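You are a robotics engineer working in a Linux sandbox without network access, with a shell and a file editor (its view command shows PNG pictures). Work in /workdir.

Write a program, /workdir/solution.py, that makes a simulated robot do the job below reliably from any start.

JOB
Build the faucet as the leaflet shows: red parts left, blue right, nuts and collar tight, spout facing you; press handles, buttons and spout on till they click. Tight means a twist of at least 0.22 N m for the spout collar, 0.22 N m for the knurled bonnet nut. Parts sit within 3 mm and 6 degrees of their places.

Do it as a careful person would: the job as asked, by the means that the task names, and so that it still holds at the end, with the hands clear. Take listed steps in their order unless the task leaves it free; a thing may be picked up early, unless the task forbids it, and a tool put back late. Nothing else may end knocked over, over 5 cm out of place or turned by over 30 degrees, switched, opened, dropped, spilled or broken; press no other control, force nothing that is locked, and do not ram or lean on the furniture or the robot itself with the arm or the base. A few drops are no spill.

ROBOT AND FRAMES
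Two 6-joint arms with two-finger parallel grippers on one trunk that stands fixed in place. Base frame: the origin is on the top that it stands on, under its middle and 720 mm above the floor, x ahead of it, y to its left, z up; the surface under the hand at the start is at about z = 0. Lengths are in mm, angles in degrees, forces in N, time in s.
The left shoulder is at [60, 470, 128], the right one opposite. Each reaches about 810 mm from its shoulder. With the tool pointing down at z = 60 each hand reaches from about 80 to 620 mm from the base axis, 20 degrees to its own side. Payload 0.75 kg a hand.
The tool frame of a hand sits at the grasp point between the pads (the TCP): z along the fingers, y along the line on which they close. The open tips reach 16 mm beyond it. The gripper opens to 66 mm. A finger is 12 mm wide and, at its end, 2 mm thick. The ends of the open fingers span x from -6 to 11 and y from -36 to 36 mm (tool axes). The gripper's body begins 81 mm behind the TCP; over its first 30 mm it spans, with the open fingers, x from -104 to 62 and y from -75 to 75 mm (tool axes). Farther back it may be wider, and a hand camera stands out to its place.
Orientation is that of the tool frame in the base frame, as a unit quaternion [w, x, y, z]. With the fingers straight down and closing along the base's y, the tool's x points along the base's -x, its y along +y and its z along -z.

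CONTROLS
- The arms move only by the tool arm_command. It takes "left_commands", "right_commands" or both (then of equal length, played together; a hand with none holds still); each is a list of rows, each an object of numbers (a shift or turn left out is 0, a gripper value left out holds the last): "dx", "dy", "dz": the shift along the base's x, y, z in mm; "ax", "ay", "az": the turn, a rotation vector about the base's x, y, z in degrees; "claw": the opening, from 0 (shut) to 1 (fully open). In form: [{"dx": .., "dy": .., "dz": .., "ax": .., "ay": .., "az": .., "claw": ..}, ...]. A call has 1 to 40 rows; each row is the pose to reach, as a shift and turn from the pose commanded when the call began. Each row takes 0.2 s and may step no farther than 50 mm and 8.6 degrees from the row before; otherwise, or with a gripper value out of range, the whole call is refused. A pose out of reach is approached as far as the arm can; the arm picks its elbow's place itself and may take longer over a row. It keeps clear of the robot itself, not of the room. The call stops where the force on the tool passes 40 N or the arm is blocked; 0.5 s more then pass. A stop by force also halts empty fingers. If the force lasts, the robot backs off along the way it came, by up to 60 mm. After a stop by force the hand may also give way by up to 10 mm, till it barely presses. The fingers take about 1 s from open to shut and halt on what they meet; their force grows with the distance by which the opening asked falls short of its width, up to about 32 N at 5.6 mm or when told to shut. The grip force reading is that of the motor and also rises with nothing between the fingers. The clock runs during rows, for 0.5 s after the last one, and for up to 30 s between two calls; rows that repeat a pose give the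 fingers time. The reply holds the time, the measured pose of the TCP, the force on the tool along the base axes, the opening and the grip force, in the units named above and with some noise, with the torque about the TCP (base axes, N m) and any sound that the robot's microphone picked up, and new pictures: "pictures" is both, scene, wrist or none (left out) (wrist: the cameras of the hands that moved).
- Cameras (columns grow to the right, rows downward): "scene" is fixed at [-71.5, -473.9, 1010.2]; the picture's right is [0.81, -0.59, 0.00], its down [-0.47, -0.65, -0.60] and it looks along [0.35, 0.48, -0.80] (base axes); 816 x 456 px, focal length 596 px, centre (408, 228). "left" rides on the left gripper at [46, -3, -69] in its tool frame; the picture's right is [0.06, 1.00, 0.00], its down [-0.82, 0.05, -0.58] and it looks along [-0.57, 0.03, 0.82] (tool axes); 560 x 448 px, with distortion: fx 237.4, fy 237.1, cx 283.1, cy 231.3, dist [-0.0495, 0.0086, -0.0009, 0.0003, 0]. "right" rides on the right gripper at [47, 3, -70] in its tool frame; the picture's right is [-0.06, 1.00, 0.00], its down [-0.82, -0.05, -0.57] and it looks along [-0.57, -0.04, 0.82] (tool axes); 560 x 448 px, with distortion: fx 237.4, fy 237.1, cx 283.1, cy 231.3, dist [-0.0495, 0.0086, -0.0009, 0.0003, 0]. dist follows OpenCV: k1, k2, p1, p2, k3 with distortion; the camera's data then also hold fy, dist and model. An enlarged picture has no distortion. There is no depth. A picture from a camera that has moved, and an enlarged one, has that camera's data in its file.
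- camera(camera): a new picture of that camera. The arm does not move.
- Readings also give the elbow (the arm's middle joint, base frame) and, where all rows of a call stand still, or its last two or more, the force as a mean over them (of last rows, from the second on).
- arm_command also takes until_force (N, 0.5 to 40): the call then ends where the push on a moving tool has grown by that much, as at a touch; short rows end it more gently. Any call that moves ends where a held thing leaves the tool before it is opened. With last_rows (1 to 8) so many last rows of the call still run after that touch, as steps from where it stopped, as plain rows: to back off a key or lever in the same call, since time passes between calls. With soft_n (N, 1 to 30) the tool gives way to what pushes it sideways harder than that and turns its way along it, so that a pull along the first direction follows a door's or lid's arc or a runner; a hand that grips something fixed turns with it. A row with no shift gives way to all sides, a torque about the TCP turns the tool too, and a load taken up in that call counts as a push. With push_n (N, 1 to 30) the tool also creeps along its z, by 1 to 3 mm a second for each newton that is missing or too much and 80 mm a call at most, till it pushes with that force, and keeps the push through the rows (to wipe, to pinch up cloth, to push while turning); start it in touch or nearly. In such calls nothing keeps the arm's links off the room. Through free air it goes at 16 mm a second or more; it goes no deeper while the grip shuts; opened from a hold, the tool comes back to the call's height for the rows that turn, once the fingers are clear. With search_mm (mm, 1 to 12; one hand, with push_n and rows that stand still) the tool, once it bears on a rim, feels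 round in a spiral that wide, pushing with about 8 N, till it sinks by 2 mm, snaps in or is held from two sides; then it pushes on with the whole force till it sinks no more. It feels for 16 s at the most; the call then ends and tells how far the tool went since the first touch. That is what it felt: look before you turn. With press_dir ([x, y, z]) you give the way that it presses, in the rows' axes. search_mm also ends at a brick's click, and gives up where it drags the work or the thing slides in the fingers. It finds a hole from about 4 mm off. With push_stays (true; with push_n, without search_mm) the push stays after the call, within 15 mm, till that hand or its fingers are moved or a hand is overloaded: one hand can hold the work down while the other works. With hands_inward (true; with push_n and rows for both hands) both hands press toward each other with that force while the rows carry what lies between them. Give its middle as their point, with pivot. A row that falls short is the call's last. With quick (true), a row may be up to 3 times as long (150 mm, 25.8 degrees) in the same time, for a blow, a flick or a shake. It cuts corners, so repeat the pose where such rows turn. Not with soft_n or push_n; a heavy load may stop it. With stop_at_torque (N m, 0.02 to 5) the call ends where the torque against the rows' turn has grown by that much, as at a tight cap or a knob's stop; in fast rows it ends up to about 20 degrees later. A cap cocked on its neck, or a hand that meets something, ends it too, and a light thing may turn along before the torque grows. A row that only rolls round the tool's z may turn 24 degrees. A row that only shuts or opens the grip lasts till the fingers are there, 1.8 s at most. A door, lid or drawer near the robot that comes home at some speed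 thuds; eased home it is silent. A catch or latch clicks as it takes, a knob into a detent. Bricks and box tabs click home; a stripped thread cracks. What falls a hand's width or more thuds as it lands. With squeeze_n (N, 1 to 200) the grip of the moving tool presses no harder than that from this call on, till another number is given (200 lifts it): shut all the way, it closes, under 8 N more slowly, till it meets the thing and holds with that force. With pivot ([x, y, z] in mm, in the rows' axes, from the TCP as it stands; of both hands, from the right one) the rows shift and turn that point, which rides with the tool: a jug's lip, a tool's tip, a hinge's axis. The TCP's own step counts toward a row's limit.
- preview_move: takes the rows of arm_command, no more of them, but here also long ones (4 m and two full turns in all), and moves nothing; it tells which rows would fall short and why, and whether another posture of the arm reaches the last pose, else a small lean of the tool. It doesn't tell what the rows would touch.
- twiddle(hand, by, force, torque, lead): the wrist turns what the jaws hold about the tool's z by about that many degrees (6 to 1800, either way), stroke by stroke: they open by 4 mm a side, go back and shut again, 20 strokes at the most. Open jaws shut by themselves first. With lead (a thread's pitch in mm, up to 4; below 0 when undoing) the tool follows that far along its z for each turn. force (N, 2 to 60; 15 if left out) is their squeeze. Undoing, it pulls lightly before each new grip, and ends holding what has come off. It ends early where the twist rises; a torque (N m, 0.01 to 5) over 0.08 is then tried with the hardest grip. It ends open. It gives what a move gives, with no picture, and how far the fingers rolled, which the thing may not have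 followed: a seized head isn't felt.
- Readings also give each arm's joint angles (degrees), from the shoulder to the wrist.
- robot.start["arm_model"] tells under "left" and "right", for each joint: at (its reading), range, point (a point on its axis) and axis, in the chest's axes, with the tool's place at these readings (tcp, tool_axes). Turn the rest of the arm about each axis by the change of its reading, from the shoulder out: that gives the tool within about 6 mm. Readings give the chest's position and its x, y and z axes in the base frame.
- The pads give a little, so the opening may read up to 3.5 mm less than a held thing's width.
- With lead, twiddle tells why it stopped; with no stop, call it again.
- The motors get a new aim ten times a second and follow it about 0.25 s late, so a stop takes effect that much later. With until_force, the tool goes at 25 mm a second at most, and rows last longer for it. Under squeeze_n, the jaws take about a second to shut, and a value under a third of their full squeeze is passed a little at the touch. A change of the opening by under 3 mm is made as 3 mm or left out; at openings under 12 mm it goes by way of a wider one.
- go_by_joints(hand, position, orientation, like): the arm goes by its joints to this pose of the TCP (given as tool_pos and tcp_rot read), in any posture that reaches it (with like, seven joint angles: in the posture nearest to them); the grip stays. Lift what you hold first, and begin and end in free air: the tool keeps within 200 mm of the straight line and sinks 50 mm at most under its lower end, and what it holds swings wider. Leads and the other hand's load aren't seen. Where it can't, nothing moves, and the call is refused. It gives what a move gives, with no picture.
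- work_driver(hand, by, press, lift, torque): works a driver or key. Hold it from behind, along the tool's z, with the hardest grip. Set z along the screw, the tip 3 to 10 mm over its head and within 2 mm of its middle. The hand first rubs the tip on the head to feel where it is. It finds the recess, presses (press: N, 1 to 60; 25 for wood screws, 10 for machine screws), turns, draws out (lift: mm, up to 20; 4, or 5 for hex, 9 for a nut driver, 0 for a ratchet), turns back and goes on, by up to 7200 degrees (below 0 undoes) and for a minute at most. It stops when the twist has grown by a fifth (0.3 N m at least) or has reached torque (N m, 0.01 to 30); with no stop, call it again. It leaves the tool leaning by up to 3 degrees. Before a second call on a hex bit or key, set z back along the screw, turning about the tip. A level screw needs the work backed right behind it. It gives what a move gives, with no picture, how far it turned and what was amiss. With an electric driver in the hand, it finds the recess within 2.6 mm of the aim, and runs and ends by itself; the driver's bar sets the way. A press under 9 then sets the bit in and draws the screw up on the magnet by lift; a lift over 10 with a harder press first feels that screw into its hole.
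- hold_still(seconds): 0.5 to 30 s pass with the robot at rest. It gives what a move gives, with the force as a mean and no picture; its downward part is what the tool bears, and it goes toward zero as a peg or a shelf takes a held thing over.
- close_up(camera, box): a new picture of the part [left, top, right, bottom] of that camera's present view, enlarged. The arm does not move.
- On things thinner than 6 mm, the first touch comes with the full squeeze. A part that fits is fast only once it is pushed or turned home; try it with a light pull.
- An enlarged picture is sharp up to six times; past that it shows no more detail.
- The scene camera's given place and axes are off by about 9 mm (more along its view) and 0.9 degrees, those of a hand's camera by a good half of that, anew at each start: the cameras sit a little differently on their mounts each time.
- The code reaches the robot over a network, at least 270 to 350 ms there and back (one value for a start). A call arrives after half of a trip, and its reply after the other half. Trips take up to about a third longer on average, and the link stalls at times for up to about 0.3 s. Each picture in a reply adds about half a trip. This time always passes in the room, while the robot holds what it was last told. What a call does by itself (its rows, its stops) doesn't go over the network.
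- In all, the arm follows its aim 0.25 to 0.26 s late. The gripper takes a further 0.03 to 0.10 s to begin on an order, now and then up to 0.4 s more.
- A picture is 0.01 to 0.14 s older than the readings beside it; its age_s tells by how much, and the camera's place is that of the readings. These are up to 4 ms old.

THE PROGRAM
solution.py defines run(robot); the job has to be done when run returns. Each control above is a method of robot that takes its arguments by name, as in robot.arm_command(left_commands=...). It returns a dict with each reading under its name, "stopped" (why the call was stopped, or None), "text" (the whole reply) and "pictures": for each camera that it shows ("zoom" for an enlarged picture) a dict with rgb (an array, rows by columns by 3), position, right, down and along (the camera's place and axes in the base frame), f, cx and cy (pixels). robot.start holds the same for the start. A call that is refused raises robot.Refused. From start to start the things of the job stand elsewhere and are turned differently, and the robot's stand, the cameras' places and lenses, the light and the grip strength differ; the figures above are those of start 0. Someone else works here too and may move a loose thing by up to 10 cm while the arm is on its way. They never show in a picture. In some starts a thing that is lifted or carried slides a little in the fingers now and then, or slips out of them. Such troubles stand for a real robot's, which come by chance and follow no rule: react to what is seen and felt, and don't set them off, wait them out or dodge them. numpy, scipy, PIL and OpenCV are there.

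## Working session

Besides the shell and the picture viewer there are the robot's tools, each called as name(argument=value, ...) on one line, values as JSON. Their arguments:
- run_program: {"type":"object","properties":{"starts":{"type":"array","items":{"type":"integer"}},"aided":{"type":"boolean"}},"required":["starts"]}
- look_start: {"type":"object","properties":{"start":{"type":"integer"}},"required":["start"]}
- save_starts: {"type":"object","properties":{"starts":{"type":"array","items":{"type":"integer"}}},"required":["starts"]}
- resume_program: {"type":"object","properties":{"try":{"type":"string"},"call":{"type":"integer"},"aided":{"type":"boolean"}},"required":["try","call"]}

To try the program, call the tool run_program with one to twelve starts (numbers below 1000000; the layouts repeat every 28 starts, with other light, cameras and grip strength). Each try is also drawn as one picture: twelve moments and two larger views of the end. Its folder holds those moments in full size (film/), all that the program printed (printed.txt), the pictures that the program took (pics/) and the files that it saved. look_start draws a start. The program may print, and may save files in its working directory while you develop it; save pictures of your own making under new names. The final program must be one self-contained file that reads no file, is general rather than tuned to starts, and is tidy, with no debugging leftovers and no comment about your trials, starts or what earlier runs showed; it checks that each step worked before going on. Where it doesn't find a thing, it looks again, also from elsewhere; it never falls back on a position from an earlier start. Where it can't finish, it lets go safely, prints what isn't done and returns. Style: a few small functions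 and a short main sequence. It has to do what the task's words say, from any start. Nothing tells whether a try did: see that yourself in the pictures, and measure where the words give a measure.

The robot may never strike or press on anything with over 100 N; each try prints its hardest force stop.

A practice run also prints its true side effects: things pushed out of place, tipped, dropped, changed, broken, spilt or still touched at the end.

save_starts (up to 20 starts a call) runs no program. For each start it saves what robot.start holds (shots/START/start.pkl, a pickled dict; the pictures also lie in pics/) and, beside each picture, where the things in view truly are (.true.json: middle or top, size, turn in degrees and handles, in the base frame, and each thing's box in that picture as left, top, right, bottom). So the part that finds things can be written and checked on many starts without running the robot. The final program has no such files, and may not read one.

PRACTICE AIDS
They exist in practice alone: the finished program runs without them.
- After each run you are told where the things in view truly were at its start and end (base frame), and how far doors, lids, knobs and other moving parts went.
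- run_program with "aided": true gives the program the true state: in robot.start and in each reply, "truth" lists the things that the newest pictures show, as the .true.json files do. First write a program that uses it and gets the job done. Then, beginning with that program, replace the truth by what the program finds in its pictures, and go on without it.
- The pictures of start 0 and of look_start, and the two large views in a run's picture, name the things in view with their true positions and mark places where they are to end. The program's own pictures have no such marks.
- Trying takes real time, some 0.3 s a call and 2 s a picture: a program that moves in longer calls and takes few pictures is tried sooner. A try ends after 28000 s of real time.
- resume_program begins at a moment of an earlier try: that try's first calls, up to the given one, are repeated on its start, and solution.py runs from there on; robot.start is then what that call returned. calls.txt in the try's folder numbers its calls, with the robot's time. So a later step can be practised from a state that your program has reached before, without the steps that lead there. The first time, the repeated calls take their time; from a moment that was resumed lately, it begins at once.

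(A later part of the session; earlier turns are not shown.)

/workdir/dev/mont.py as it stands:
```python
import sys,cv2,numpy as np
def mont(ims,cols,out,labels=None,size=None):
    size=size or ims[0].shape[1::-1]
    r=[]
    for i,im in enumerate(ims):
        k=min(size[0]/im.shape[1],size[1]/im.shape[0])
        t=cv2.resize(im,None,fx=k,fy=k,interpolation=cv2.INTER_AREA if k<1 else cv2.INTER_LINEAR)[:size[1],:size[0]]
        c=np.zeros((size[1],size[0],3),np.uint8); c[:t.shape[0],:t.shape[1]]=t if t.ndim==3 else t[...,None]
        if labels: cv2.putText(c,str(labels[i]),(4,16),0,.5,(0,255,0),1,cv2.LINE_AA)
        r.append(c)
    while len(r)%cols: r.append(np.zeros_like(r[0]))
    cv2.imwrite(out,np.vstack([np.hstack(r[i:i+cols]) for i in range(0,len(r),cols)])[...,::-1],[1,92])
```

```bash
cd /workdir; cat dev/src/f_calib.py dev/src/g_find.py dev/src/h_plan.py
```

```text
# ---------------------------------------------------------------- calibration

def note_sighting(arm, view, fit, joints, floor):
    """Keeps the pose in the camera of the slab, or of the fingers if no joint angles are given."""
    spread = inv(fit.weight + 1e-3 * np.eye(6)) + np.diag(np.square(floor))
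    arm.sightings.append((joints, inv(view.eye) @ fit.pose, np.linalg.cholesky(inv(spread)).T))


def calibrate(world):
    """Fits both arms' errors and the slab's place to all sightings."""
    def misses(values):
        slab = pose((*values[:2], SLAB_HEIGHT), (0, 0, values[2]))
        result = [(values[:3] - (290, 0, 0)) / (50, 500, 5)]
        for arm, error in zip(world.arms, values[3:].reshape(2, -1)):
            result.append(error / ERROR_SPREAD)
            for joints, seen, weight in arm.sightings:
                found = arm.mount(error) @ seen
                if joints is not None:
                    found = inv(slab) @ arm.tool(joints, error) @ found
                result.append(weight @ difference(found, pose()))
        return np.concatenate(result)

    start = np.r_[(290, 0) if world.slab is None else world.slab[:2, 3], 0, world.arms[0].error, world.arms[1].error]
    values = least_squares(misses, start, loss='soft_l1', f_scale=2, x_scale='jac', max_nfev=8).x
    world.slab = pose((*values[:2], SLAB_HEIGHT), (0, 0, values[2]))
    for arm, error in zip(world.arms, values[3:].reshape(2, -1)):
        arm.error = error


def sight_fingers(arm, picture):
    view, rows = arm.view(picture, masked=False), finger_edges(arm.opening())
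    guess = seek(view, lambda eye: rows, arm.tool(), (6, 6, 8, 0, 0, 0))
    fit = Fit(view, lambda eye: rows, guess, (6, 6, 6, 0.4, 0.4, 0.4))
    if fit.share > 0.5:
        note_sighting(arm, view, fit, None, (0.5, 0.3, 0.5, 0.5, 0.5, 0.5))
        arm.error[12:15] = (inv(fit.pose) @ view.eye)[:3, 3] - arm.mount(0 * arm.error)[:3, 3]
    return fit.share > 0.5


def sight_slab(world, arm, picture):
    view = arm.view(picture)
    known = sum(joints is not None for joints, _, _ in arm.sightings)
    guess = world.slab if known else spot_slab(view)
    scale = 1 if known < 3 else 0.3
    guess = seek(view, slab_edges, guess, np.array([12, 12, 12, 3, 3, 2.5]) * scale, rounds=7)
    fit = Fit(view, slab_edges, guess, (20, 20, 20, 5, 5, 5))
    good = fit.share > 0.42 and fit.count > 70
    if good:
        note_sighting(arm, view, fit, arm.joints(), (0.2, 0.2, 0.2, 0.04, 0.04, 0.04))
        calibrate(world)
    return good


def study_slab(world, arm, looks):
    """Takes sightings of the slab: each look is a place along it, a distance, two leans and a roll."""
    for along, distance, out, aside, roll in looks:
        target = np.array([290, 60 * arm.sign - 60 + along, SLAB_HEIGHT]) if world.slab is None \
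            else carry(world.slab, (-10, along * arm.sign, 0))
        travel(world, arm, viewpoint(world, arm, target, distance, out, aside * arm.sign, roll * arm.sign))
        picture = arm.picture()
        if sum(joints is None for joints, _, _ in arm.sightings) < 2:
            sight_fingers(arm, picture)
        sight_slab(world, arm, picture)
        world.pictures.append((arm, arm.joints(), picture))


HIGH_LOOKS = ((0, 370, 10, 0, -45), (0, 370, 10, -15, 40), (30, 370, 20, 15, -110), (0, 370, 25, 0, 110))
LOW_LOOKS = ((50, 200, 10, 0, -40), (0, 220, 10, 20, 60), (0, 200, 20, -20, -130), (-50, 200, 10, 0, 10),
             (50, 220, -10, 0, 130))


# ---------------------------------------------------------------- finding things

PLACES = grid(range(0, 561, 40), range(-800, 701, 40), [15])


def table_pixels(view, wall):
    """The pixels that look down on the working part of the table."""
    places = view.cast(grid(range(448), range(560))[:, ::-1], 15).reshape(448, 560, 3)
    steep = norm(places - view.eye[:3, 3], axis=2) < 1.75 * view.eye[2, 3]
    return steep & (view.free > 0) & ((places > (-80, wall, 0)) & (places < (650, 770, 99))).all(2)


def colours(view):
    """Which pixels are pale, red, blue, grey or brass, judged against the wood of the table round them."""
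    red, green, blue = np.log(cv2.GaussianBlur(view.rgb, (0, 0), 0.7) + 8).transpose(2, 0, 1)
    shades = np.dstack([red - blue, 0.58 * red - green + 0.42 * blue, green])
    wood = (abs(red - blue - 0.6) < 0.35) & table_pixels(view, -1000)
    shades -= np.median(shades[wood], axis=0) if wood.any() else (0.55, 0, 4.5)
    wood = (wood & (abs(shades) < (0.22, 0.06, 0.7)).all(2)).astype(np.float32)
    shades -= cv2.blur(shades * wood[..., None], (171, 171)) / (cv2.blur(wood, (171, 171))[..., None] + 0.05)
    warm, pink, light = shades.transpose(2, 0, 1)
    return {'pale': (light > 0.3) & (warm > -0.42), 'red': (pink > 0.18) & (warm > -0.1), 'blue': warm < -1.0,
            'grey': (abs(warm + 0.6) < 0.32) & (abs(pink) < 0.1),
            'brass': ((pink < -0.08) | (light > 0.4)) & (warm > -0.3)}


def spot_slab(view):
    x, y = np.arange(150, 430, 4.0), np.arange(-560, 400, 4.0)
    pixels = view.project(grid(x, y, [SLAB_HEIGHT])).reshape(len(x), len(y), 2)
    flat = {name: sample((mask * view.free).astype(np.float32), pixels) for name, mask in colours(view).items()}
    score = cv2.blur(flat['grey'], (85, 30))
    for name, side in (('red', SIDE), ('blue', -SIDE)):
        label = cv2.dilate(cv2.blur(flat[name], (8, 3)), np.ones((5, 7)))
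        score = score + np.roll(cv2.GaussianBlur(label, (0, 0), 2), (11, -side // 4), (0, 1))
    row, column = np.unravel_index(score.argmax(), score.shape)
    return pose((x[row], y[column], SLAB_HEIGHT))


def free_width(world, view):
    """How far to the right the table is seen to go on."""
    y = np.arange(world.wall, -1100, -10)
    pixels = view.project(grid(range(150, 700, 10), y, [0])).reshape(-1, len(y), 2)
    seen = sample(view.free, pixels)
    wood = seen * sample(1 - colours(view)['grey'].astype(np.uint8), pixels)
    return y[max(np.argmin(np.r_[wood.sum(0) > np.maximum(0.6 * seen.sum(0), 12), False]) - 1, 0)]


def in_sight(eye, view):
    """Which places on the table a camera with the picture frame of a view would show well from a pose."""
    local = carry(inv(eye), PLACES)
    pixels = local[:, :2] / np.maximum(local[:, 2:], 3) * view.focus + view.centre
    roomy = cv2.erode(view.free, np.ones((41, 41)), borderValue=0)
    return (sample(roomy, pixels[None])[0] > 0) & (norm(local, axis=1) < 1.45 * eye[2, 3])


def patches(mask, frame):
    """The pixels of each patch in a mask, and whether it lies wholly within a frame."""
    count, labels = cv2.connectedComponents(cv2.dilate(mask.astype(np.uint8), np.ones((5, 5))))
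    inner = cv2.erode(frame.astype(np.uint8), np.ones((7, 7)), borderValue=0) > 0
    pieces = sorted((mask & (labels == label) for label in range(1, count)), key=np.sum, reverse=True)
    return [(np.argwhere(piece)[:, ::-1], inner[piece].all()) for piece in pieces if piece.sum() > 15]


def grounded(world, eye, kind, frame):
    """A pose moved along the line of sight to where the thing would rest on something."""
    tops = [thing.cloud() for thing in world.things if thing.kind in (PLATE, BLOCK)]
    tops = np.vstack(tops + [carry(world.slab, box((-60, -170, -1), (60, 170, 0)))])
    foot = np.r_[kind.middle(frame)[:2], carry(frame, kind.cloud)[:, 2].min()]
    options = foot + np.outer(np.arange(64) - foot[2], foot - eye) / (foot - eye)[2]
    gaps = [place[2] - tops[norm(tops[:, :2] - place[:2], axis=1) < 5.7, 2].max(initial=0) for place in options]
    return pose(options[np.argmin(8 * np.abs(gaps) + abs(options[:, 2] - foot[2]))] - foot) @ frame


def guesses(view, kind, pixels):
    """Upright poses of a thing that would suit a patch of pixels."""
    centre, sides, angle = cv2.minAreaRect(view.cast(pixels, kind.mark)[:, :2].astype(np.float32))
    length, width = np.ptp(kind.cloud[:, :2], axis=0)
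    if length < 100:
        return [pose((*centre, 0))] if 0.5 * length < max(sides) < length + 30 and min(sides) > 0.3 * width else []
    return [pose((*centre, 0), (0, 0, angle + 90 * quarter)) @ pose((end * (length - sides[quarter % 2]) / 2, 0, 0))
            for quarter in range(4) for end in (1, -1)
            if 90 < sides[quarter % 2] < length + 50 and -12 < sides[1 - quarter % 2] - width < 40]


def toppled(view, kind, upright):
    """The other poses in which a thing would show at the same place in a view."""
    pixel = view.project(carry(upright, [(0, 0, kind.mark)]))
    for lean in kind.rests[1:]:
        for bearing in range(0, 360, 60 if lean < 180 else 360):
            frame = kind.resting(upright[:3, 3], bearing, lean)
            mark = carry(frame, (0, 0, min(kind.mark + 6, kind.height / 2)))
            yield pose(view.cast(pixel, mark[2])[0] - mark) @ frame


def identify(view, tries, doubt):
    """The thing that suits a view best, or None. Some kinds are tried at given poses, and toppled there too if
    the share of their edges that is seen leaves doubt."""
    fits = [(kind, fit_resting(view, kind, guess, 7, 3)) for kind, guess in tries]
    if max(fit.share for _, fit in fits) < doubt:
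        fits += [(kind, fit_resting(view, kind, frame, 7, 3)) for kind, guess in tries for frame in toppled(view, kind, guess)]
    finds = [(fit.score * trust, Thing(kind, fit.pose, fit.share * trust))
             for kind, fit in fits for trust in [0.82 if kind.rest(fit.pose) else 1] if fit.share * trust > 0.36]
    return max(finds, key=lambda find: find[0], default=(0, None))[1]


def scan(world, arm, wanted):
    """Adds the things in a new picture to the world, and returns the places that need no other look."""
    view = arm.view(arm.picture())
    world.wall = free_width(world, view)
    table, done = table_pixels(view, world.wall + 15), in_sight(view.eye, view)
    for colour, mask in colours(view).items():
        flat, slab = ((PLATE, BLOCK), LABELS) if colour in ('red', 'blue') else ((), SLAB_CLOUD)
        hidden = view.shadow(world.fixtures(slab) + [thing.cloud() for thing in world.things if thing.kind not in flat])
        for pixels, whole in patches(mask & table & ~hidden, table):
            tries = [(kind, guess) for kind in dict.fromkeys(KIT) if kind.colour == colour
                     for guess in guesses(view, kind, pixels)]
            if any(kind in world.missing(wanted) for kind, _ in tries):
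                cloud = np.vstack([carry(guess, kind.cloud) for kind, guess in tries])
                found = whole and identify(arm.zoom(cloud), tries, 0 if BLOCK in world.missing() else 0.47)
                if found:
                    found.pose = grounded(world, view.eye[:3, 3], found.kind, found.pose)
                    world.add(found)
                else:
                    done &= cKDTree(view.cast(pixels, 15)).query(PLACES)[0] > 50
    return done & (sample(hidden.astype(np.uint8), view.project(PLACES)[None])[0] == 0)


def lookouts(world):
    """Poses of either hand high over the table, each with the places that it would show."""
    found = []
    for arm in world.arms:
        view = arm.view(arm.link.robot.start['pictures'][arm.side])
        for bearing, reach, lean, roll in grid(range(-120, 121, 20), (180, 280, 380, 460), (-20, 0, 20), range(-140, 141, 70)):
            tool = pose(arm.shoulder * (1, 1, 0), (0, 0, bearing)) @ pose((reach, 0, 290), (0, lean, 0)) @ DOWN @ about('z', roll)
            if arm.reaches(tool) and arm.sign * tool[1, 3] > -80:
                found.append((arm, tool, in_sight(tool @ arm.mount(), view)))
    return found


def search(world, wanted, near=None, looks=16):
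    """Looks over the table till nothing wanted is missing, always from where most new places are seen."""
    world.ceiling = 0
    options, interest = lookouts(world), 1.0 * (world.obstacles().query(PLACES)[0] > 15)
    if near is not None:
        interest *= 0.03 + np.exp(-(norm(PLACES[:, :2] - near[:2], axis=1) / 130) ** 2)
    for _ in range(looks):
        if not world.missing(wanted):
            break
        world.ceiling = 235 if BLOCK in world.missing() else 110
        obstacles, hands = world.obstacles(), {arm: arm.tool() for arm in world.arms}
        options.sort(key=lambda option: interest @ (option[2] & (PLACES[:, 1] > world.wall))
                     / (3 + norm(difference(option[1], hands[option[0]]) / (400, 400, 400, 150, 150, 150))))
        while clearance(obstacles, options[-1][0].body(options[-1][1], FULL_OPENING)) < 30:
            options.pop()
        arm, tool, expected = options.pop()
        travel(world, arm, tool, FULL_OPENING)
        interest = interest * np.where(scan(world, arm, wanted), 0.02, np.where(expected, 0.4, 1))
    world.ceiling = 0


def survey(world):
    """Calibrates the arms from high up and finds the tall things, then does so from near by and finds all."""
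    for looks, wanted in ((HIGH_LOOKS, [BLOCK]), (LOW_LOOKS, KIT)):
        for arm in world.arms[::-1]:
            study_slab(world, arm, looks)
        fits = []
        for arm, joints, picture in world.pictures:
            view = arm.view(picture, joints=joints)
            world.wall = free_width(world, view)
            fits.append(locate(view, leaflet_edges, pose((490, world.slab[1, 3], 0)), (35, 50, 0, 0, 0, 3)))
        world.things = [Thing(LEAFLET, max(fits, key=lambda fit: fit.count).pose)]
        search(world, wanted, world.slab[:3, 3] - (0, 280, 0) if looks is HIGH_LOOKS else None)


# ---------------------------------------------------------------- planning grips

LIFT = 28       # how high a load is over a place when it moves sideways


@dataclass(eq=False)
class Grip:
    """The poses of tool and pads in a thing's frame, and how far the hand backs off to be clear of the thing."""
    tool: np.ndarray
    pads: np.ndarray
    depth: float
    width: float
    opening: float
    cost: float


@dataclass
class Move:
    cost: float
    arm: Arm = None
    grip: Grip = None
    source: np.ndarray = None
    goal: np.ndarray = None


def backed(tool, distance):
    return tool @ pose((0, 0, -distance))


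def grip_on(kind, spin, lean, height, width, aside=0, spare=25, cost=0, shift=None):
    """A grip at a height on a thing. The shift leads from the middle of the contact to the TCP."""
    pads = pose((0, aside, height), (0, 0, spin))
    tool = pads @ about('y', lean) @ DOWN @ pose(shift or (-kind.offset, 0, -8))
    depth = 45 if kind is SPOUT and lean else max(kind.height - height, 0) + 12
    return Grip(tool, pads, depth, width, min(width + spare, FULL_OPENING), cost)


def spout_grips():
    """Grips from the side on the spout's riser that keep the hand off its bend."""
    bend = cKDTree(SPOUT.cloud)
    for lean, spin in grid((-30, -40, -52, -64), range(60, 301, 15)):
        grip = grip_on(SPOUT, spin, lean, 112, SPOUT.grip[1], cost=abs(lean / 17.5) ** 1.5)
        finger = FINGER + (0, grip.opening / 2, 0)
        if all(clearance(bend, carry(backed(grip.tool, back), np.vstack([finger, finger * (1, -1, 1), HAND]))) > 9
               for back in (0, 20, 45)):
            yield grip


@functools.cache
def grips(kind, upright=True):
    """The ways to hold a thing, the best first. The plate can also be taken by the web beside its middle hole."""
    if not upright:
        found = [grip_on(kind, kind.spins[0], sign * lean, *kind.waist, cost=abs(lean - 90) / 15, shift=(-4, 0, -13))
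                 for sign, lean in grid((1, -1), (35, 45, 55, 66, 78, 90, 102, 114, 125, 135))]
    else:
        found = [grip_on(kind, spin, lean, *kind.grip, cost=abs(lean / 6) ** 1.5)
                 for spin, lean in grid(kind.spins, [0] if kind is SPOUT else (0, 12, -12, 24, -24, 34, -34))]
    if kind is SPOUT:
        found += spout_grips()
    if kind is PLATE:
        found += [grip_on(kind, spin, lean, 11, 11.7, aside, 16, 3 - lean / 4)
                  for spin, lean, aside in grid((0, 180), (0, -12), (21.5, -21.5))]
    return sorted(found, key=lambda grip: grip.cost)


def awkwardness(arm, obstacles, tool, opening):
    """A cost for a pose of the hand. It is high near obstacles, near the arm's own foot, which the robot gives a
    wide berth, near poses already tried for this step, and with the wrist twisted."""
    points, joints = arm.body(tool, opening), arm.joints_for(tool)
    gaps = np.minimum(obstacles.query(points, distance_upper_bound=45)[0], points[:, 2] + 6)
    gaps[2 * len(FINGER):] -= 9
    berth = norm(points - np.r_[arm.shoulder[:2], 20], axis=1).min()
    return ((3 * np.exp(-gaps / 2) + 0.01 * np.exp(-gaps / 12)).sum() + np.exp((128 - berth) / 5)
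            + sum(3 for other in arm.tried if norm(difference(tool, other)) < 20)
            + abs(joints[3]) / 100 + (joints[5] / 200) ** 2)


class Site:
    """A place where a thing is taken up or put down, with the height that it needs over that."""

    def __init__(self, obstacles, kind, frame, lift):
        self.obstacles, self.kind, self.frame, self.lift = obstacles, kind, frame, lift

    @functools.cache
    def handiest(self, arm, grip):
        """The least cost of a grip among the turns that the thing allows, and its frame turned so."""
        best = np.inf, self.frame
        for angle in range(0, 360, self.kind.period):
            turned = self.frame @ about('z', angle)
            tool = turned @ grip.tool
            tools = tool, backed(tool, grip.depth + 25), raised(tool, self.lift)
            if abs(tool[2, 1]) < 0.12 and tool[2, 2] < -0.3 and all(map(arm.reaches, tools)):
                stretch = (55 / min(arm.joints_for(tool)[2] for tool in tools)) ** 4
                cost = stretch + sum(awkwardness(arm, self.obstacles, tool, grip.opening) for tool in tools[:2])
                best = min(best, (cost, turned), key=lambda option: option[0])
        return best


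def best_move(world, source, goals, most=np.inf):
    """The cheapest move from a site to any of some others. One on the spot must not wind the wrist past its end."""
    best = Move(most)
    for grip, arm, goal in itertools.product(grips(source.kind, not source.kind.rest(source.frame)), world.arms, goals):
        if grip.cost < best.cost and grip.cost + source.handiest(arm, grip)[0] < best.cost:
            (first, start), (second, end) = source.handiest(arm, grip), goal.handiest(arm, grip)
            wound = abs(arm.joints_for(end @ grip.tool) - arm.joints_for(start @ grip.tool)).max()
            if wound < 170 or norm(end[:3, 3] - start[:3, 3]) > 1:
                best = min(best, Move(grip.cost + first + second, arm, grip, start, end), key=lambda move: move.cost)
    return best


def free_spots(obstacles, thing, lean):
    """Roomy sites on the table between the arms and near a thing. The spout can only be turned where it stands."""
    kind, spots, chosen = thing.kind, [], []
    if kind is SPOUT:
        return [Site(obstacles, kind, swivelled(thing.pose, angle), 0) for angle in (60, -60, 90, -90, 120, -120)]
    bearings = range(0, 360, 45) if 0 < lean < 180 else range(0, kind.period, 15)
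    for x, y, bearing in grid(range(120, 480, 20), range(-500, 501, 20), bearings):
        frame = kind.resting((x, y, 0), bearing, lean)
        room = clearance(obstacles, carry(frame, kind.cloud[::4]), 110 if kind.rest(thing.pose) else 45)
        if room > 12:
            spots.append((frame, room - np.hypot(x - 60, 470 + abs(y)) / 5, room - norm(frame[:3, 3] - thing.pose[:3, 3]) / 5))
    for merit, count in ((1, 5), (2, 7)) if not kind.rest(thing.pose) else ((1, 10), (2, 24)):
        for frame, *_ in sorted(spots, key=lambda spot: -spot[merit]):
            if len(chosen) < count and all(norm(difference(frame, other)) > 50 for other in chosen):
                chosen.append(frame)
    return [Site(obstacles, kind, frame, LIFT) for frame in chosen]


def plan(world, thing, place, lift):
    """The next move of a thing, and whether that is to its place. Else it goes to a spot where it can be gripped
    better, or where it is set down a quarter turn nearer to upright."""
    obstacles, kind = world.obstacles([thing]), thing.kind
    source, lean = Site(obstacles, kind, thing.pose, LIFT + kind.sunk), kind.rest(thing.pose)
    goals = free_spots(obstacles, thing, kind.rests[kind.rests.index(lean) - 1]) if lean else [Site(obstacles, kind, place, lift)]
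    best = direct = best_move(world, source, goals)
    detour = 2 if kind is SPOUT else 6
    for spot in free_spots(obstacles, thing, lean) if direct.cost > detour + 3 else ():
        later = detour + best_move(world, spot, goals, best.cost).cost
        move = best_move(world, source, [spot], best.cost - later)
        if move.arm:
            best, move.cost = move, move.cost + later
    if best.arm is None:
        raise Trouble(f'there is no way to move the {kind.name}')
    return best, best is direct and not lean
```

```bash
cd /workdir; cat dev/src/i_handle.py dev/src/j_build.py; cat dev/body_full.py; cat dev/mk
```

```text
# ---------------------------------------------------------------- picking and placing

def look_at(arm, thing):
    return arm.zoom(thing.cloud(), 22)


def recognise(world, arm, thing):
    """Makes sure from near by that a small part is what it seemed from afar, and rests as it seemed to."""
    kind, view = thing.kind, look_at(arm, thing)
    foot = np.r_[kind.middle(thing.pose)[:2], thing.cloud()[:, 2].min()]
    tries = [(other, thing.pose if other is kind else pose(foot)) for other in dict.fromkeys(KIT)
             if other.colour == kind.colour and other.waist]
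    found = identify(view, tries, 1)
    if not found:
        raise Lost(thing, 'is not where it was seen')
    if found.kind is not kind or abs(found.pose[:3, 2] - thing.pose[:3, 2]).max() > 0.3:
        world.forget(thing)
        world.add(found)
        raise Trouble(f'the {kind.name} is not what it seemed')


def approach(arm, thing, grip):
    """Brings the open fingers round a thing from just above it, looking at it on the way."""
    for shift in (6, 2, 2, 2):
        fit = fit_resting(look_at(arm, thing), thing.kind, thing.pose, shift)
        if fit.share < 0.24:
            raise Lost(thing, 'is not where it was seen')
        thing.pose = fit.pose
        if shift < 6 and norm((inv(thing.pose @ grip.tool) @ arm.tool())[:2, 3]) < 2:
            break
        arm.settle(*(backed(thing.pose @ grip.tool, grip.depth + more) for more in (24, 0)))
    arm.grip = grip
    arm.slide(backed(thing.pose @ grip.tool, 5), 6)
    arm.slide(thing.pose @ grip.tool, 2)
    if norm(difference(arm.tool(), thing.pose @ grip.tool)[:3]) > 6:
        raise Trouble(f'the hand does not get to the {thing.kind.name}')


def feel_load(arm):
    arm.load.pose = arm.load_pose()
    if not arm.feels(arm.grip):
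        raise Lost(arm.load, 'is not between the fingers')


def check_load(arm):
    """Makes sure that the load is still between the fingers, and measures how it sits there."""
    feel_load(arm)
    kind, view, fits = arm.load.kind, look_at(arm, arm.load), []
    for slide, swing in ((1.5, 1.5), (6, 14)):
        if all(fit.share < 0.5 for fit in fits):
            spread = slide, 0.7, slide, 0.2, swing, {15: 0, 90: 1.5, 360: 0.1}[kind.period]
            fits.append(fit_thing(view, kind, arm.load_pose(), spread, arm.grip.pads))
    best = fits[-1] if fits[-1].score > 1.3 * fits[0].score else fits[0]
    if best.share > 0.35:
        arm.hold = inv(arm.tool()) @ best.pose


def take(world, thing, move):
    arm, grip, thing.pose = move.arm, move.grip, move.source
    arm.tried += [move.source @ grip.tool, move.goal @ grip.tool]
    travel(world, arm, backed(thing.pose @ grip.tool, grip.depth + 25), grip.opening)
    if thing.kind.waist:
        recognise(world, arm, thing)
    approach(arm, thing, grip)
    arm.set_opening(0, squeeze_n=HARDEST)
    arm.load, arm.hold, arm.origin = thing, inv(arm.tool()) @ thing.pose, thing.pose
    arm.free_level = thing.pose[2, 3] + thing.kind.sunk + LIFT
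    feel_load(arm)


def lift(arm):
    """Raises the load till it is seen to be free of what it stood on or in."""
    for _ in range(3):
        arm.slide(raised(arm.tool(), max(arm.free_level - arm.load_pose()[2, 3], 0)), 6)
        check_load(arm)
        if arm.load_pose()[2, 3] > arm.free_level - 14:
            break


def hover(world, arm, place):
    """Lifts the load and brings it to just over a place."""
    lift(arm)
    travel(world, arm, raised(place, LIFT) @ inv(arm.hold))
    arm.free_level = place[2, 3] + LIFT
    check_load(arm)
    arm.settle(*(raised(place, height) @ inv(arm.hold) for height in (25, 4)))
    feel_load(arm)


def press(arm, force, rows=3, **options):
    return arm.send([np.zeros(6)] * rows, push_n=force, press_dir=[0, 0, -1], **options)


def lower(arm, place, level):
    """Lets the load down to a level over its place, feeling for the way in wherever it meets something."""
    def height():
        return arm.load_pose()[2, 3] - place[2, 3] - level

    searches, clicks = 0, arm.link.clicks
    for _ in range(25):
        start = height()
        if start < 1 or arm.link.clicks > clicks or not arm.feels(arm.grip):
            return
        aim = max(start - 6, -1)
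        arm.slide(raised(place, level + aim) @ inv(arm.hold), 2.5)
        if height() > max((start + aim) / 2, 1):
            start = height()
            press(arm, 5, 5)
            if height() > start - 1.5 and arm.feels(arm.grip):
                if searches:
                    check_load(arm)
                if height() < 3:
                    return
                searches += 1
                if searches > 3:
                    break
                if press(arm, 8, search_mm=3 + searches)['stopped']:
                    place = pose(difference(arm.load_pose(), place)[:3] * (1, 1, 0)) @ place
    raise Trouble(f'the {arm.load.kind.name} does not go on')


def let_go(arm):
    """Eases off, opens the fingers and draws them back."""
    if arm.load and arm.feels(arm.grip):
        press(arm, 1)
    arm.set_opening(arm.grip.opening)
    start, depth, arm.load = arm.tool(), arm.grip.depth, None
    for distance in (8, depth + 5, depth + 25):
        arm.slide(backed(start, distance), 6)
    arm.grip = None


def put_aside(world, arm, spot):
    """Sets the load down on the table, or turns the spout where it stands."""
    thing = arm.load
    if thing.kind is SPOUT:
        turn = wrap(heading(spot[:, 0]) - heading(thing.pose[:, 0]))
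        arm.follow([arm.joints_for(swivelled(arm.origin, angle) @ inv(arm.hold)) for angle in np.linspace(0, turn, 9)[1:]], 5)
        thing.pose = swivelled(arm.origin, turn)
    else:
        hover(world, arm, spot)
        press(arm, 2, 6)
        thing.pose = moved(spot, difference(arm.load_pose(), spot) * (1, 1, 0, 0, 0, 1))
    let_go(arm)


def put_back(world, arm):
    """Returns the load to where it was taken."""
    hover(world, arm, raised(arm.origin, arm.load.kind.sunk))
    lower(arm, arm.origin, 0)
    arm.load.pose = arm.origin
    let_go(arm)


def sight_spout(world, spout):
    """Finds which way the upright spout points, from where all of it can be seen."""
    arm = world.arms[int(spout.pose[1, 3] < 0)]
    travel(world, arm, viewpoint(world, arm, carry(spout.pose, (30, 0, 150)), 240, 25), FULL_OPENING)
    for angles in ([0], range(0, 360, 20)):
        frames = [swivelled(spout.pose, angle) for angle in angles]
        view = arm.zoom(np.vstack([carry(frame, SPOUT.cloud) for frame in frames]))
        fit = max((fit_thing(view, SPOUT, frame, (4, 4, 1.5, 0.7, 0.7, 7)) for frame in frames), key=lambda fit: fit.score)
        if fit.share > 0.45:
            spout.pose = fit.pose
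            return
    raise Lost(spout, 'is not where it was seen')


def fetch(world, thing, place, lift):
    """Gets a thing into a hand that can put it at a place, by way of other spots if need be."""
    for _ in range(7):
        if thing.kind is SPOUT:
            sight_spout(world, thing)
        move, direct = plan(world, thing, place, lift)
        take(world, thing, move)
        if direct:
            return move
        put_aside(world, move.arm, move.goal)
    raise Trouble(f'the {thing.kind.name} could not be brought within reach')


# ---------------------------------------------------------------- fitting the parts

TIGHT = 0.4                         # N m as read, which includes the wrist's friction
RUN_DOWN, RUN_TURN = 5.5, 1100      # how far a ring sinks along its thread, and turns for that
STROKE = 130                        # of the wrist, to either side


@dataclass
class Seat:
    """Where a part goes. Heights are those of its foot over the slab."""
    kind: Kind
    along: float
    home: float
    entry: float            # where it first meets the work
    joint: str = 'loose'
    turn: float = 0

    def pose(self, world):
        return world.slab @ pose((0, self.along, self.home), (0, 0, self.turn))


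SEATS = [Seat(PLATE, 0, 0, 40, turn=90), Seat(COLLAR, 0, 12, 40, 'thread'),
         Seat(RED_CARTRIDGE, SIDE, 2, 27), Seat(BLUE_CARTRIDGE, -SIDE, 2, 27),
         *(Seat(NUT, along, 12.5, 68, 'thread') for along in (SIDE, -SIDE)),
         *(Seat(DOME, along, 12, 68) for along in (SIDE, -SIDE)),
         *(Seat(HANDLE, along, 46, 68, 'snap') for along in (SIDE, -SIDE)),
         Seat(RED_BUTTON, SIDE, 73, 80, 'snap'), Seat(BLUE_BUTTON, -SIDE, 73, 80, 'snap'),
         Seat(SPOUT, 0, 11, 40, 'snap', 180)]


def choose(world, seat):
    """The loose part for a seat; of a pair, one that is on it already, or else the one on that side."""
    wanted = [BLOCK if seat.kind is SPOUT else seat.kind]
    if world.missing(wanted):
        search(world, wanted, world.lost_at)
    loose = [thing for thing in world.things if thing.kind is seat.kind and not thing.fitted]
    if not loose:
        raise Trouble(f'the {seat.kind.name} was not found')
    return max(loose, key=lambda thing: (norm(difference(thing.pose, seat.pose(world))[:2]) < 25, thing.pose[1, 3] * seat.along))


def snap(arm, place):
    """Presses the load home, harder and harder, till it clicks. False if it has left the fingers instead."""
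    clicks = arm.link.clicks
    lower(arm, place, 3)
    for force, options in ((12, {}), (20, {}), (28, {}), (28, {'search_mm': 3})):
        if arm.link.clicks == clicks and arm.feels(arm.grip):
            press(arm, force, 8, **options)
    if arm.link.clicks == clicks and arm.feels(arm.grip):
        raise Trouble(f'the {arm.load.kind.name} does not click')
    return arm.link.clicks > clicks


def inspect(arm, thing, place, rise):
    """Looks whether a part sits at a place. It may have caught on the way there, by up to a rise."""
    view, fits = look_at(arm, thing), []
    for height, lean in [(0, 3)] + [(height, 8) for height in np.arange(4, rise + 4, 8)]:
        if not fits or fits[0].share < 0.42:
            fits.append(fit_thing(view, thing.kind, raised(place, height), (2, 2, 3, lean, lean, 0 if thing.kind.round else 4)))
    fit = max(fits, key=lambda fit: fit.score)
    if fit.share < 0.3:
        raise Lost(thing, 'is not on its seat')
    off = difference(fit.pose, place)
    if norm(off[:2]) > 4 or off[2] > 5 or norm(off[3:5]) > 6:
        thing.pose = fit.pose
        raise Trouble(f'the {thing.kind.name} does not sit right')


def fit_part(world, seat):
    """Puts a part on its seat, and returns it."""
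    thing, rise = choose(world, seat), seat.entry - seat.home
    move = fetch(world, thing, seat.pose(world), rise + LIFT)
    arm, place = move.arm, raised(move.goal, RUN_DOWN * (seat.joint == 'thread'))
    hover(world, arm, raised(move.goal, rise))
    clicked = snap(arm, place) if seat.joint == 'snap' else lower(arm, place, 0)
    thing.pose = place
    let_go(arm)
    if not clicked:
        inspect(arm, thing, place, rise)
    if seat.joint == 'snap' and not clicked:
        raise Trouble(f'the {thing.kind.name} slipped out before it clicked')
    thing.fitted = True
    return thing


def nip(arm):
    """Turns a snug ring on in small steps with the hardest grip; true once the twist is high enough."""
    arm.set_opening(0, squeeze_n=HARDEST)
    for _ in range(14):
        arm.roll(5, rest=3)
        if arm.reading('moment')[2] > TIGHT:
            return True
        if arm.joints()[5] > HIGHEST[5] - 5:
            break
    return False


def tighten(world, thing):
    """Runs a ring down its thread, stroke by stroke, till it is tight."""
    grip, site = grips(thing.kind)[0], Site(world.obstacles([thing]), thing.kind, thing.pose, 0)
    arm = min(world.arms, key=lambda arm: site.handiest(arm, grip)[0])
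    thing.pose = site.handiest(arm, grip)[1]
    travel(world, arm, backed(thing.pose @ grip.tool, grip.depth + 25), grip.opening)
    approach(arm, thing, grip)
    for _ in range(12):
        start = arm.tool(np.r_[arm.joints_for(thing.pose @ grip.tool)[:5], -STROKE])
        arm.slide(backed(arm.tool(), 24))
        arm.settle(backed(start, 24), start, 2)
        arm.set_opening(0, squeeze_n=15)
        if not arm.feels(grip):
            raise Trouble(f'the {thing.kind.name} is not on its thread')
        snug = arm.roll(2 * STROKE, stop_at_torque=0.15)['stopped']
        before, thing.turned = thing.turned, thing.turned + arm.joints()[5] + STROKE
        thing.pose = raised(thing.pose, np.ptp(np.minimum([before, thing.turned], RUN_TURN)) * -RUN_DOWN / RUN_TURN)
        if snug and thing.turned < 0.7 * RUN_TURN:
            arm.roll(-35)
        elif snug and nip(arm):
            return let_go(arm)
        arm.set_opening(grip.opening)
    raise Trouble(f'the {thing.kind.name} does not get tight')


def aim_spout(world, spout):
    """Swivels the fitted spout till it faces the robot."""
    for _ in range(4):
        sight_spout(world, spout)
        turn = wrap(heading(-world.slab[:, 0]) - heading(spout.pose[:, 0]))
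        if abs(turn) < 3:
            return
        source, goal = (Site(world.obstacles([spout]), SPOUT, swivelled(spout.pose, angle), 0) for angle in (0, turn))
        move = best_move(world, source, [goal])
        if move.arm is None:
            break
        take(world, spout, move)
        put_aside(world, move.arm, move.goal)
    raise Trouble('the spout does not face the robot')


# ---------------------------------------------------------------- the job

def free_hands(world):
    """Puts back a loose part that a hand still holds, opens the fingers and draws them clear."""
    for arm in world.arms:
        if arm.load and not arm.feels(arm.grip):
            arm.load.pose = arm.load_pose()
            world.forget(arm.load)
        elif arm.load and not arm.load.fitted:
            put_back(world, arm)
        if arm.grip:
            let_go(arm)


def persist(world, step, *arguments):
    """Does a step. After a mishap it frees the hands and does the step again."""
    for arm in world.arms:
        arm.tried = []
    for attempts_left in range(7, -1, -1):
        try:
            free_hands(world)
            return step(world, *arguments)
        except Trouble as trouble:
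            if isinstance(trouble, Lost):
                world.forget(trouble.thing)
            if not attempts_left:
                raise
            print(f'Trying again: {trouble}.')


def finish(world):
    for arm in world.arms:
        park(world, arm)


def build(world, seat):
    thing = persist(world, fit_part, seat)
    if seat.joint == 'thread':
        persist(world, tighten, thing)
    if seat.kind is SPOUT:
        persist(world, aim_spout, thing)


def run(robot):
    world, to_do = World(robot), list(SEATS)
    try:
        persist(world, survey)
        while to_do:
            build(world, to_do[0])
            to_do.pop(0)
    except Trouble as trouble:
        print(f'Giving up: {trouble}. Not done: {", ".join(seat.kind.name for seat in to_do)}.')
    with contextlib.suppress(Trouble):
        persist(world, finish)
def main(R):
    w=World(R); survey(w); score(R,w); H.snapshot(w,'surveyed')
    for i,seat in enumerate(SEATS):
        build(w,seat); H.snapshot(w,str(i))
    for arm in w.arms: park(w,arm)
#!/bin/bash
cd /workdir; python3 dev/build.py; cat dev/run_head.py dev/run_mech.py dev/run_find.py /tmp/body.py > solution.py; python3 -c "import sys; sys.path.insert(0,'dev'); import solution"
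```

```bash
cd /workdir; cat dev/run_head.py dev/run_mech.py dev/run_find.py; cat dev/harness.py; cat dev/plans.py; cat dev/ed.py; cat dev/build.py
```

```text
import sys; sys.path.insert(0,'/workdir/dev')
import harness as H, faucet as F, numpy as np, traceback, time, stub
from harness import dbg
from faucet import *
def first(w,kind): return [t for t in w.things if t.kind is kind and not t.fitted][0]
def rel(w,T): return difference(inv(w.slab)@T,pose())
def st(arm): return f"open {arm.opening():.1f} gf {float(arm.reading('grasp_force')):.1f} F {arm.reading('force')} M {arm.reading('moment')}"
def say(r): return r['text'].split('left_tool_pos')[0].replace('\n',' | ')[:400]
def run(robot):
    R=H.attach(F,robot); t0=time.time()
    try: main(R)
    except Exception: dbg(traceback.format_exc())
    dbg('real',time.time()-t0); H.finish()
def tail(r): return {k:v for k,v in r.items() if k in('heard','fingers rolled','strokes') or 'went since' in k}
def wrapf(owner,name,after):
    old=getattr(owner,name)
    def f(*a,**k):
        pre=after(None,*a,**k); r=old(*a,**k); after((r,pre),*a,**k); return r
    setattr(owner,name,f)
def _settle(r,s,a,b,*k):
    if r is None: return H.REC.n
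    dbg('   settle',H.REC.n-r[1],difference(s.tool(),b))
def _slide(r,s,g,*a,**k):
    if r is None: return s.tool()
    dbg('      slide',difference(g,r[1])[:3],'miss',difference(s.tool(),g),'F',s.reading('force'),tail(r[0]))
def _press(r,arm,force,*a,**k):
    if r is None: return arm.tool(),H.REC.t
    dbg('   press',force,k,'%.0fs'%(H.REC.t-r[1][1]),'went',difference(arm.tool(),r[1][0]),st(arm),tail(r[0]))
def _check(r,arm):
    if r is None: return arm.hold
    dbg('   load',arm.load.kind.name,'change',difference(arm.hold,r[1]),'vs nominal',difference(arm.hold,inv(arm.grip.tool)),st(arm))
def _plan(r,w,thing,*a):
    if r is None: H.TAG[0]=thing.kind.name; return time.time()
    m,direct=r[0]; dbg('PLAN',thing.kind.name,thing.pose[:3,3],m.arm.side,direct,'cost %.1f'%m.cost,'lean %.0f'%(180-tilt(m.grip.tool)),m.goal[:3,3],'tilts %.0f>%.0f'%(tilt(thing.pose),tilt(m.goal)),'%.1fs'%(time.time()-r[1]))
wrapf(F.Arm,'settle',_settle); wrapf(F.Arm,'slide',_slide); wrapf(F,'press',_press); wrapf(F,'check_load',_check); wrapf(F,'plan',_plan)
_run=run
from faucet import *
run=_run

def truth_of(kind,near):
    tr=H.REC._r.close_up(camera='scene',box=[0,0,816,456]).get('truth') or []; H.REC.n+=1
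    c=[t for t in tr if stub.NAMES.get(t['name']) is kind]
    return min([(t['centre'],t['yaw'],t['tilt'],t['foot_top_z']) for t in c],key=lambda t:norm(np.array(t[0][:2])-near[:2]),default=None)
QUIET=[0]
def _measure(r,view,kind,frame,spread,*a):
    if r is None: return
    f=r[0]
    if QUIET[0]: H.FITS.append((kind.name[-4:]+'%d'%kind.rest(frame),f.share,f.score))
    else: dbg('    measure v',len(H.VIEWS)-1,kind.name,np.array(spread),'share %.2f'%f.share,f.count,'moved',difference(f.pose,frame))
    if hasattr(view,'index'): H.VIEWS[view.index].setdefault('fits',[]).append((kind.name,frame,f.pose,f.share,f.count))
def _inspect(r,arm,thing,*a):
    if r is None: return
    if AIDED: dbg('  INSPECT',thing.kind.name,thing.pose[:3,3],'truth',truth_of(thing.kind,thing.pose[:3,3]))
def _link(r,s,control,**k):
    if r is not None and control=='twiddle':
        a=k['hand']; dbg('   twiddle',k['by'],tail(r[0]),r[0][a+'_tool_pos'],r[0][a+'_joint angles'][-1])
def _take(r,w,thing,move):
    if r is not None: dbg('  TOOK',thing.kind.name,st(move.arm),move.arm.joints().round())
def _lower(r,arm,place,*a):
    d=difference(arm.load_pose(),place); dbg('  LOWER','from' if r is None else 'to',d,arm.joints().round() if r is None else '')
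AIDED=True
wrapf(F,'fit_thing',_measure); wrapf(F,'inspect',_inspect); wrapf(F.Link,'__call__',_link); wrapf(F,'take',_take); wrapf(F,'lower',_lower)
def _roll(r,s,angle,*a,**k):
    if r is None: return s.tool()
    dbg('     roll %.0f'%angle,'went',difference(s.tool(),r[1])[:3],'z %.1f tilt %.1f'%(s.tool()[2,3],180-tilt(s.tool())),'j6 %.0f'%s.joints()[5],st(s),tail(r[0]))
wrapf(F.Arm,'roll',_roll)
F.print=lambda *a: (dbg('PRINT',*a),print(*a))
def _ident(r,view,tries,doubt):
    if r is None: H.FITS.clear(); QUIET[0]=1; return len(H.VIEWS),time.time()
    QUIET[0]=0; H.VIEWS[-1].update(tries=[(k.name,g) for k,g in tries],tag='id '+tries[0][0].colour); best={}
    for n,sh,sc in H.FITS: best[n]=max(best.get(n,(0,0)),(sc,sh))
    t=r[0]; dbg('  IDENT v',len(H.VIEWS)-1,tries[0][0].colour,tries[0][1][:2,3],'->',t and (t.kind.name,t.kind.rest(t.pose),t.pose[:3,3].round()),' '.join(f'{n}:{sh:.2f}/{sc:.0f}' for n,(sc,sh) in best.items()),'%.1fs'%(time.time()-r[1][1]))
def _scan(r,w,arm,*a):
    if r is None: H.TAG[0]='scan'; return
    dbg('SCAN',arm.side,arm.tool()[:3,3],arm.joints(),'sees',r[0].sum(),'wall',w.wall,'missing',[k.name for k in w.missing()])
H.FITS=[]
wrapf(F,'identify',_ident); wrapf(F,'scan',_scan)
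def score(R,w):
    T=stub.things_from(stub.all_truth(R)); out=[]
    for t in w.things:
        c=[o for o in T if o.kind is t.kind]
        if not c: out.append(t.kind.name+' ?'); continue
        o=min(c,key=lambda o:norm(o.pose[:2,3]-t.pose[:2,3])); d=difference(t.pose,o.pose)
        out.append(f"{t.kind.name} {norm(d[:2]):.0f},z{d[2]:.0f}"+('' if t.kind.round and t.kind is not LEAFLET else f",a{wrap(d[5],t.kind.period if t.kind is not LEAFLET else 360):.0f}"))
    dbg('SCORE','; '.join(out),'MISSING',[k.name for k in w.missing()],'wall',w.wall,'slab',w.slab[:2,3],'views',len(H.VIEWS))
def _slab(r,w,arm,p):
    if r is None: H.TAG[0]='slab'; return
    dbg('slab',arm.side,r[0],w.slab is not None and w.slab[:2,3],arm.joints())
wrapf(F,'sight_slab',_slab)
"""Logging harness (development only)."""
import sys, pickle, time, builtins, traceback, copy, os
import numpy as np
np.set_printoptions(precision=2,suppress=True,linewidth=190)
OUT=None
class Rec:
    def __init__(s,robot,n0=0):
        s._r=robot; s.n=n0; s.start=robot.start; s.Refused=robot.Refused; s.log=[]; s.truth={}; s.t=0; s.lastpic=None
    def __getattr__(s,name):
        f=getattr(s._r,name)
        def g(**kw):
            s.n+=1; r=f(**kw); s.t=r.get('time',s.t)
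            s.log.append((s.n,name,kw,{k:v for k,v in r.items() if k!='pictures'}))
            if r.get('stopped'): dbg('  STOP',name,r['stopped'])
            return r
        return g
VERBOSE=[0]; REC=None; VIEWS=[]; TAG=['']
def dbg(*a): print(f'[{REC.n if REC else 0} {REC.t if REC else 0:.0f}s]',*a,file=OUT)
def attach(F,robot,n0=0):
    global REC,OUT
    OUT=open('dbg.txt','a',buffering=1)
    REC=Rec(robot,n0)
    old=F.Arm.view
    def view(s,picture,masked=True,joints=None):
        v=old(s,picture,masked,joints)
        if masked and joints is None:
            import cv2
            os.makedirs('v',exist_ok=True); i=len(VIEWS)
            meta=dict(i=i,n=REC.n,tag=TAG[0],side=s.side,joints=s.joints(),tool=s.tool(),error=s.error.copy(),opening=s.opening(),eye=v.eye,truth=REC.log[-1][3].get('truth'),pic={k:x for k,x in picture.items() if k!='rgb'})
            cv2.imwrite(f'v/{i}.png',picture['rgb'][...,::-1]); VIEWS.append(meta); v.index=i
        return v
    F.Arm.view=view
    oldfit=F.Fit.__init__
    def fit(s,view,model,guess,*a,**k):
        oldfit(s,view,model,guess,*a,**k)
        if VERBOSE[0]: dbg('   fit v',getattr(view,'index','-'),getattr(model,'__name__',''),'share %.2f'%s.share,s.count,'at',s.pose[:3,3],'moved',F.difference(s.pose,guess))
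    F.Fit.__init__=fit
    return REC
class P(pickle.Pickler):
    def persistent_id(s,o):
        import faucet as F
        if isinstance(o,F.Kind): return ('kind',o.name)
        if isinstance(o,F.Link): return ('link','')
def load(path,link=None):
    import faucet as F
    class U(pickle.Unpickler):
        def persistent_load(s,p): return link if p[0]=='link' else [k for k in vars(F).values() if isinstance(k,F.Kind) and k.name==p[1]][0]
    return U(open(path,'rb')).load()
def snapshot(world,name,extra=None):
    P(open(f'state_{name}.pkl','wb')).dump((REC.n,world,extra)); dbg('SNAP',name)
def restore(run,name,robot):
    import faucet as F, glob
    n,world,extra=load(glob.glob('/workdir/runs/%03d_start%s'%(int(str(run).split(':')[0]),(str(run)+':*').split(':')[1]))[0]+f'/state_{name}.pkl',F.Link(robot)); REC.n=n
    for a in world.arms: a.slack=getattr(a,"slack",np.zeros(6)); a.load=getattr(a,"load",None)
    return world,extra
def finish():
    pickle.dump(REC.log,open('log.pkl','wb')); pickle.dump(VIEWS,open('views.pkl','wb'))
from off import *
import harness, copy
L=pickle.load(open('out/layouts.pkl','rb')); K={k.name:k for k in vars(F).values() if isinstance(k,Kind)}
def world_of(s):
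    w=state(13,'surveyed')
    for a in w.arms: a.error=a.error*0; a.tried=[]
    c,T=L[s]; w.slab=pose((*c,50)); w.things=[Thing(K[n],p) for n,p in T]; w.ceiling=0; w.wall=min(-600,c[1]-700); w.pictures=[]
    for t in w.things:
        if s==12 and t.kind is RED_CARTRIDGE: t.pose=t.kind.resting((220,-464,0),15,90)
        if s==12 and t.kind is RED_BUTTON: t.pose=t.kind.resting((389,-503,0),0,180)
        if s==20 and t.kind is RED_BUTTON: t.pose=t.kind.resting((288,-69,0),94,90)
    return w
if __name__=='__main__':
  for s in map(int,sys.argv[2:]):
    w=world_of(s); out=[]; t0=time.time()
    for seat in SEATS:
        c=[t for t in w.things if t.kind is seat.kind and not t.fitted]
        if sys.argv[1]!='all' and seat.kind.name.split()[-1][:3] not in sys.argv[1]:
            for t in c[:1]: t.pose=seat.pose(w); t.fitted=True
            continue
        if not c: w.things.append(Thing(seat.kind,seat.pose(w))); w.things[-1].fitted=True; continue
        t=max(c,key=lambda t:t.pose[1,3]*seat.along); o=seat.kind.name.split()[-1][:3]+':'
        for n in range(6):
            lift=seat.entry-seat.home+28
            try: m,direct=plan(w,t,seat.pose(w),lift)
            except Trouble: o+='FAIL'; break
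            a,b=m.source@m.grip.tool,m.goal@m.grip.tool
            j3=min(m.arm.joints_for(x)[2] for x in(raised(a,45),raised(b,lift if direct else 0))); berth=min(norm(m.arm.body(x,m.grip.opening)-np.r_[m.arm.shoulder[:2],20],axis=1).min() for x in(a,b))
            o+=f"{m.arm.side[0].upper()}{m.cost:.0f}"+(f"/{180-tilt(m.grip.tool):.0f}" if tilt(m.grip.tool)<179 else '')+('w' if m.grip.width!=t.kind.grip[1] else '')+(f'[j{j3:.0f}]' if j3<55 else '')+(f'[b{berth:.0f}]' if berth<130 else '')+('' if direct else f'>({m.goal[0,3]:.0f},{m.goal[1,3]:.0f},{heading(m.goal[:,0]):.0f},t{tilt(m.goal):.0f})' if t.kind.period>300 or tilt(t.pose)>20 else '>'); t.pose=m.goal
            if direct: break
        t.pose=seat.pose(w); t.fitted=True; out.append(o)
    print(s,f'x{w.slab[0,3]:.0f} y{w.slab[1,3]:.0f}',' '.join(out),'%.0fs'%(time.time()-t0),flush=True)
def sub(f,a,b):
    import glob
    p=glob.glob('/workdir/dev/src/'+f+'*.py')[0]; s=open(p).read(); assert s.count(a)==1,(f,a,s.count(a)); open(p,'w').write(s.replace(a,b))
import glob
def source(): return ''.join(open(f).read() for f in sorted(glob.glob('/workdir/dev/src/*.py')))
if __name__=='__main__': open('/workdir/dev/faucet.py','w').write(source())
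```

```bash
cd /workdir; cat dev/off.py dev/inhand.py dev/sheet.py dev/fits.py; ls runs | tail -30; du -sh runs; df -h . | tail -1
```

```text
"""offline helpers"""
import sys,pickle,time; sys.path.insert(0,'/workdir/dev')
import numpy as np, cv2, build
build_src=build.source(); open('/workdir/dev/faucet.py','w').write(build_src)
import faucet as F
from faucet import *
from mont import mont
np.set_printoptions(precision=2,suppress=True,linewidth=190)
import glob
def rundir(n):
    a,_,b=str(n).partition(':'); return glob.glob(f'/workdir/runs/{int(a):03d}_start{b or "*"}')[0]
def metas(n): return pickle.load(open(rundir(n)+'/views.pkl','rb'))
def logs(n): return pickle.load(open(rundir(n)+'/log.pkl','rb'))
def state(n,name):
    import harness
    return harness.load(rundir(n)+f'/state_{name}.pkl')[1]
def getview(n,m,arm=None):
    p=dict(m['pic']); p['rgb']=cv2.imread(f"{rundir(n)}/v/{m['i']}.png")[...,::-1]
    tool=arm.tool(m['joints']) if arm else m['tool']
    v=View(p,tool@arm.mount() if arm else m['eye']); v.tool=tool
    for s in(1,-1): v.cover(carry(tool,(FINGER_OUTLINE+(0,m['opening']/2,0))*(1,s,1)))
    if 'dist' in p: v.free[-20:]=0
    return v
def draw(v,model,T,im=None,reach=3):
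    im=v.rgb.astype(np.uint8).copy() if im is None else im; rows,px,n=v.trace(model,T); off,ok,seen=find_edges(v,rows,px,n,reach)
    for u,k,o,g,s in zip(px,n,off,ok,seen):
        c=(0,255,0) if g and abs(o)<1 else (255,255,0) if g else (255,0,255) if s else (90,90,255)
        if abs(u).max()<2000: cv2.line(im,tuple(int(x) for x in np.round(u*16)),tuple(int(x) for x in np.round((u+2.5*k)*16)),c,1,cv2.LINE_AA,4)
    return im
from off import *
import re
K={k.name:k for k in vars(F).values() if isinstance(k,Kind)}
def cases(run):
    L=open(rundir(run)+'/dbg.txt').read().split('\n'); M=metas(run); bad=False
    for i,l in enumerate(L):
        if 'TOOK' in l: bad=False;k=0
        if 'search_mm' in l: bad=True
        m=re.search(r'load (.*) change \[(.*?)\] vs nominal \[(.*?)\]',l)
        if m:
            k+=1; v=int(re.search(r'v (\d+)',L[i-1])[1]); yield M[v],K[m[1]],k,bad,np.array(m[2].split(),float)
def pads_of(m,kind,frame):
    y=(inv(frame)@m['tool'])[:3,1]; side=kind is SPOUT and tilt(m['tool'])<165
    return pose((0,0,112 if side else kind.grip[0]),(0,0,heading(y)-90))
def three(view,model,guess,spread):
    found=seek(view,model,guess,spread)
    return [Fit(view,model,s,np.add(spread,0.01),r) for s,r in ((guess,(3,2,2)),(found,(4,3,2)),(found,(10,6,4,3,2)))]
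if __name__=='__main__':
  out=[]
  for run in sys.argv[1:]:
    for m,kind,k,bad,ch in cases(run):
        frame=m['fits'][0][1]
        if tilt(frame)>30: continue
        v=getview(run,m); o=pads_of(m,kind,frame); res=[]
        for slide,swing in((1.5,1.5),(6,14)):
            spread=slide,0.7,slide,0.2,swing,{15:0,90:1.5,360:0.1}[kind.period]
            for f in three(v,placed(kind.edges,inv(o)),frame@o,spread):
                d=difference(inv(frame@o)@f.pose,pose()); res.append((f.share,f.count,d))
        out.append((run,m['i'],kind.name,k,bad,res))
  pickle.dump(out,open('/tmp/inhand_%s.pkl'%sys.argv[1].replace(':','_'),'wb'))
"""sheet.py RUN [first last] : montage of the views of a run"""
from off import *
n=sys.argv[1]; M=metas(n)
sel=[int(a) for a in sys.argv[2].split(',')] if len(sys.argv)>2 and ',' in sys.argv[2] else range(int(sys.argv[2]),min(int(sys.argv[3]),len(M))) if len(sys.argv)>3 else range(len(M))
ims=[cv2.imread(f"{rundir(n)}/v/{i}.png")[...,::-1] for i in sel]
c=4 if len(ims)>6 else 3 if len(ims)>4 else 2
mont(ims,c,'/workdir/out/s.jpg',[f"{i} {M[i]['tag']}" for i in sel],(400,320) if c==4 else (520,416))
"""fits.py RUN i,j,k : draw the logged fits (guess in blue, best fit coloured)"""
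from off import *
n=sys.argv[1]; M=metas(n); sel=[int(a) for a in sys.argv[2].split(',')]
K={k.name:k for k in vars(F).values() if isinstance(k,Kind)}
ims=[];lab=[]
for i in sel:
    v=getview(n,M[i]); fs=M[i].get('fits',[])
    if fs:
        f=max(fs,key=lambda f:f[3]*f[4]); im=draw(v,K[f[0]].edges,f[2]); lab.append(f'{i} {f[0]} {f[3]:.2f}/{f[4]}')
    else: im=v.rgb.astype(np.uint8); lab.append(str(i))
    ims.append(im)
c=4 if len(ims)>6 else 3 if len(ims)>4 else 2
mont(ims,c,'/workdir/out/s.jpg',lab,(400,320) if c==4 else (520,416))
028_start27
029_start13
029_start6
030_start6
031_start5
031_start7
031_start8
031_start9
032_start12
032_start20
032_start5
032_start7
033_start7
034_start7
035_start35
035_start38
035_start40
035_start44
036_start39
036_start42
036_start43
036_start45
036_start46
036_start47
036_start48
036_start49
037_start42
037_start43
037_start46
037_start47
6.9G	runs
/dev/vda        252G  8.6G   73G  11% /
```

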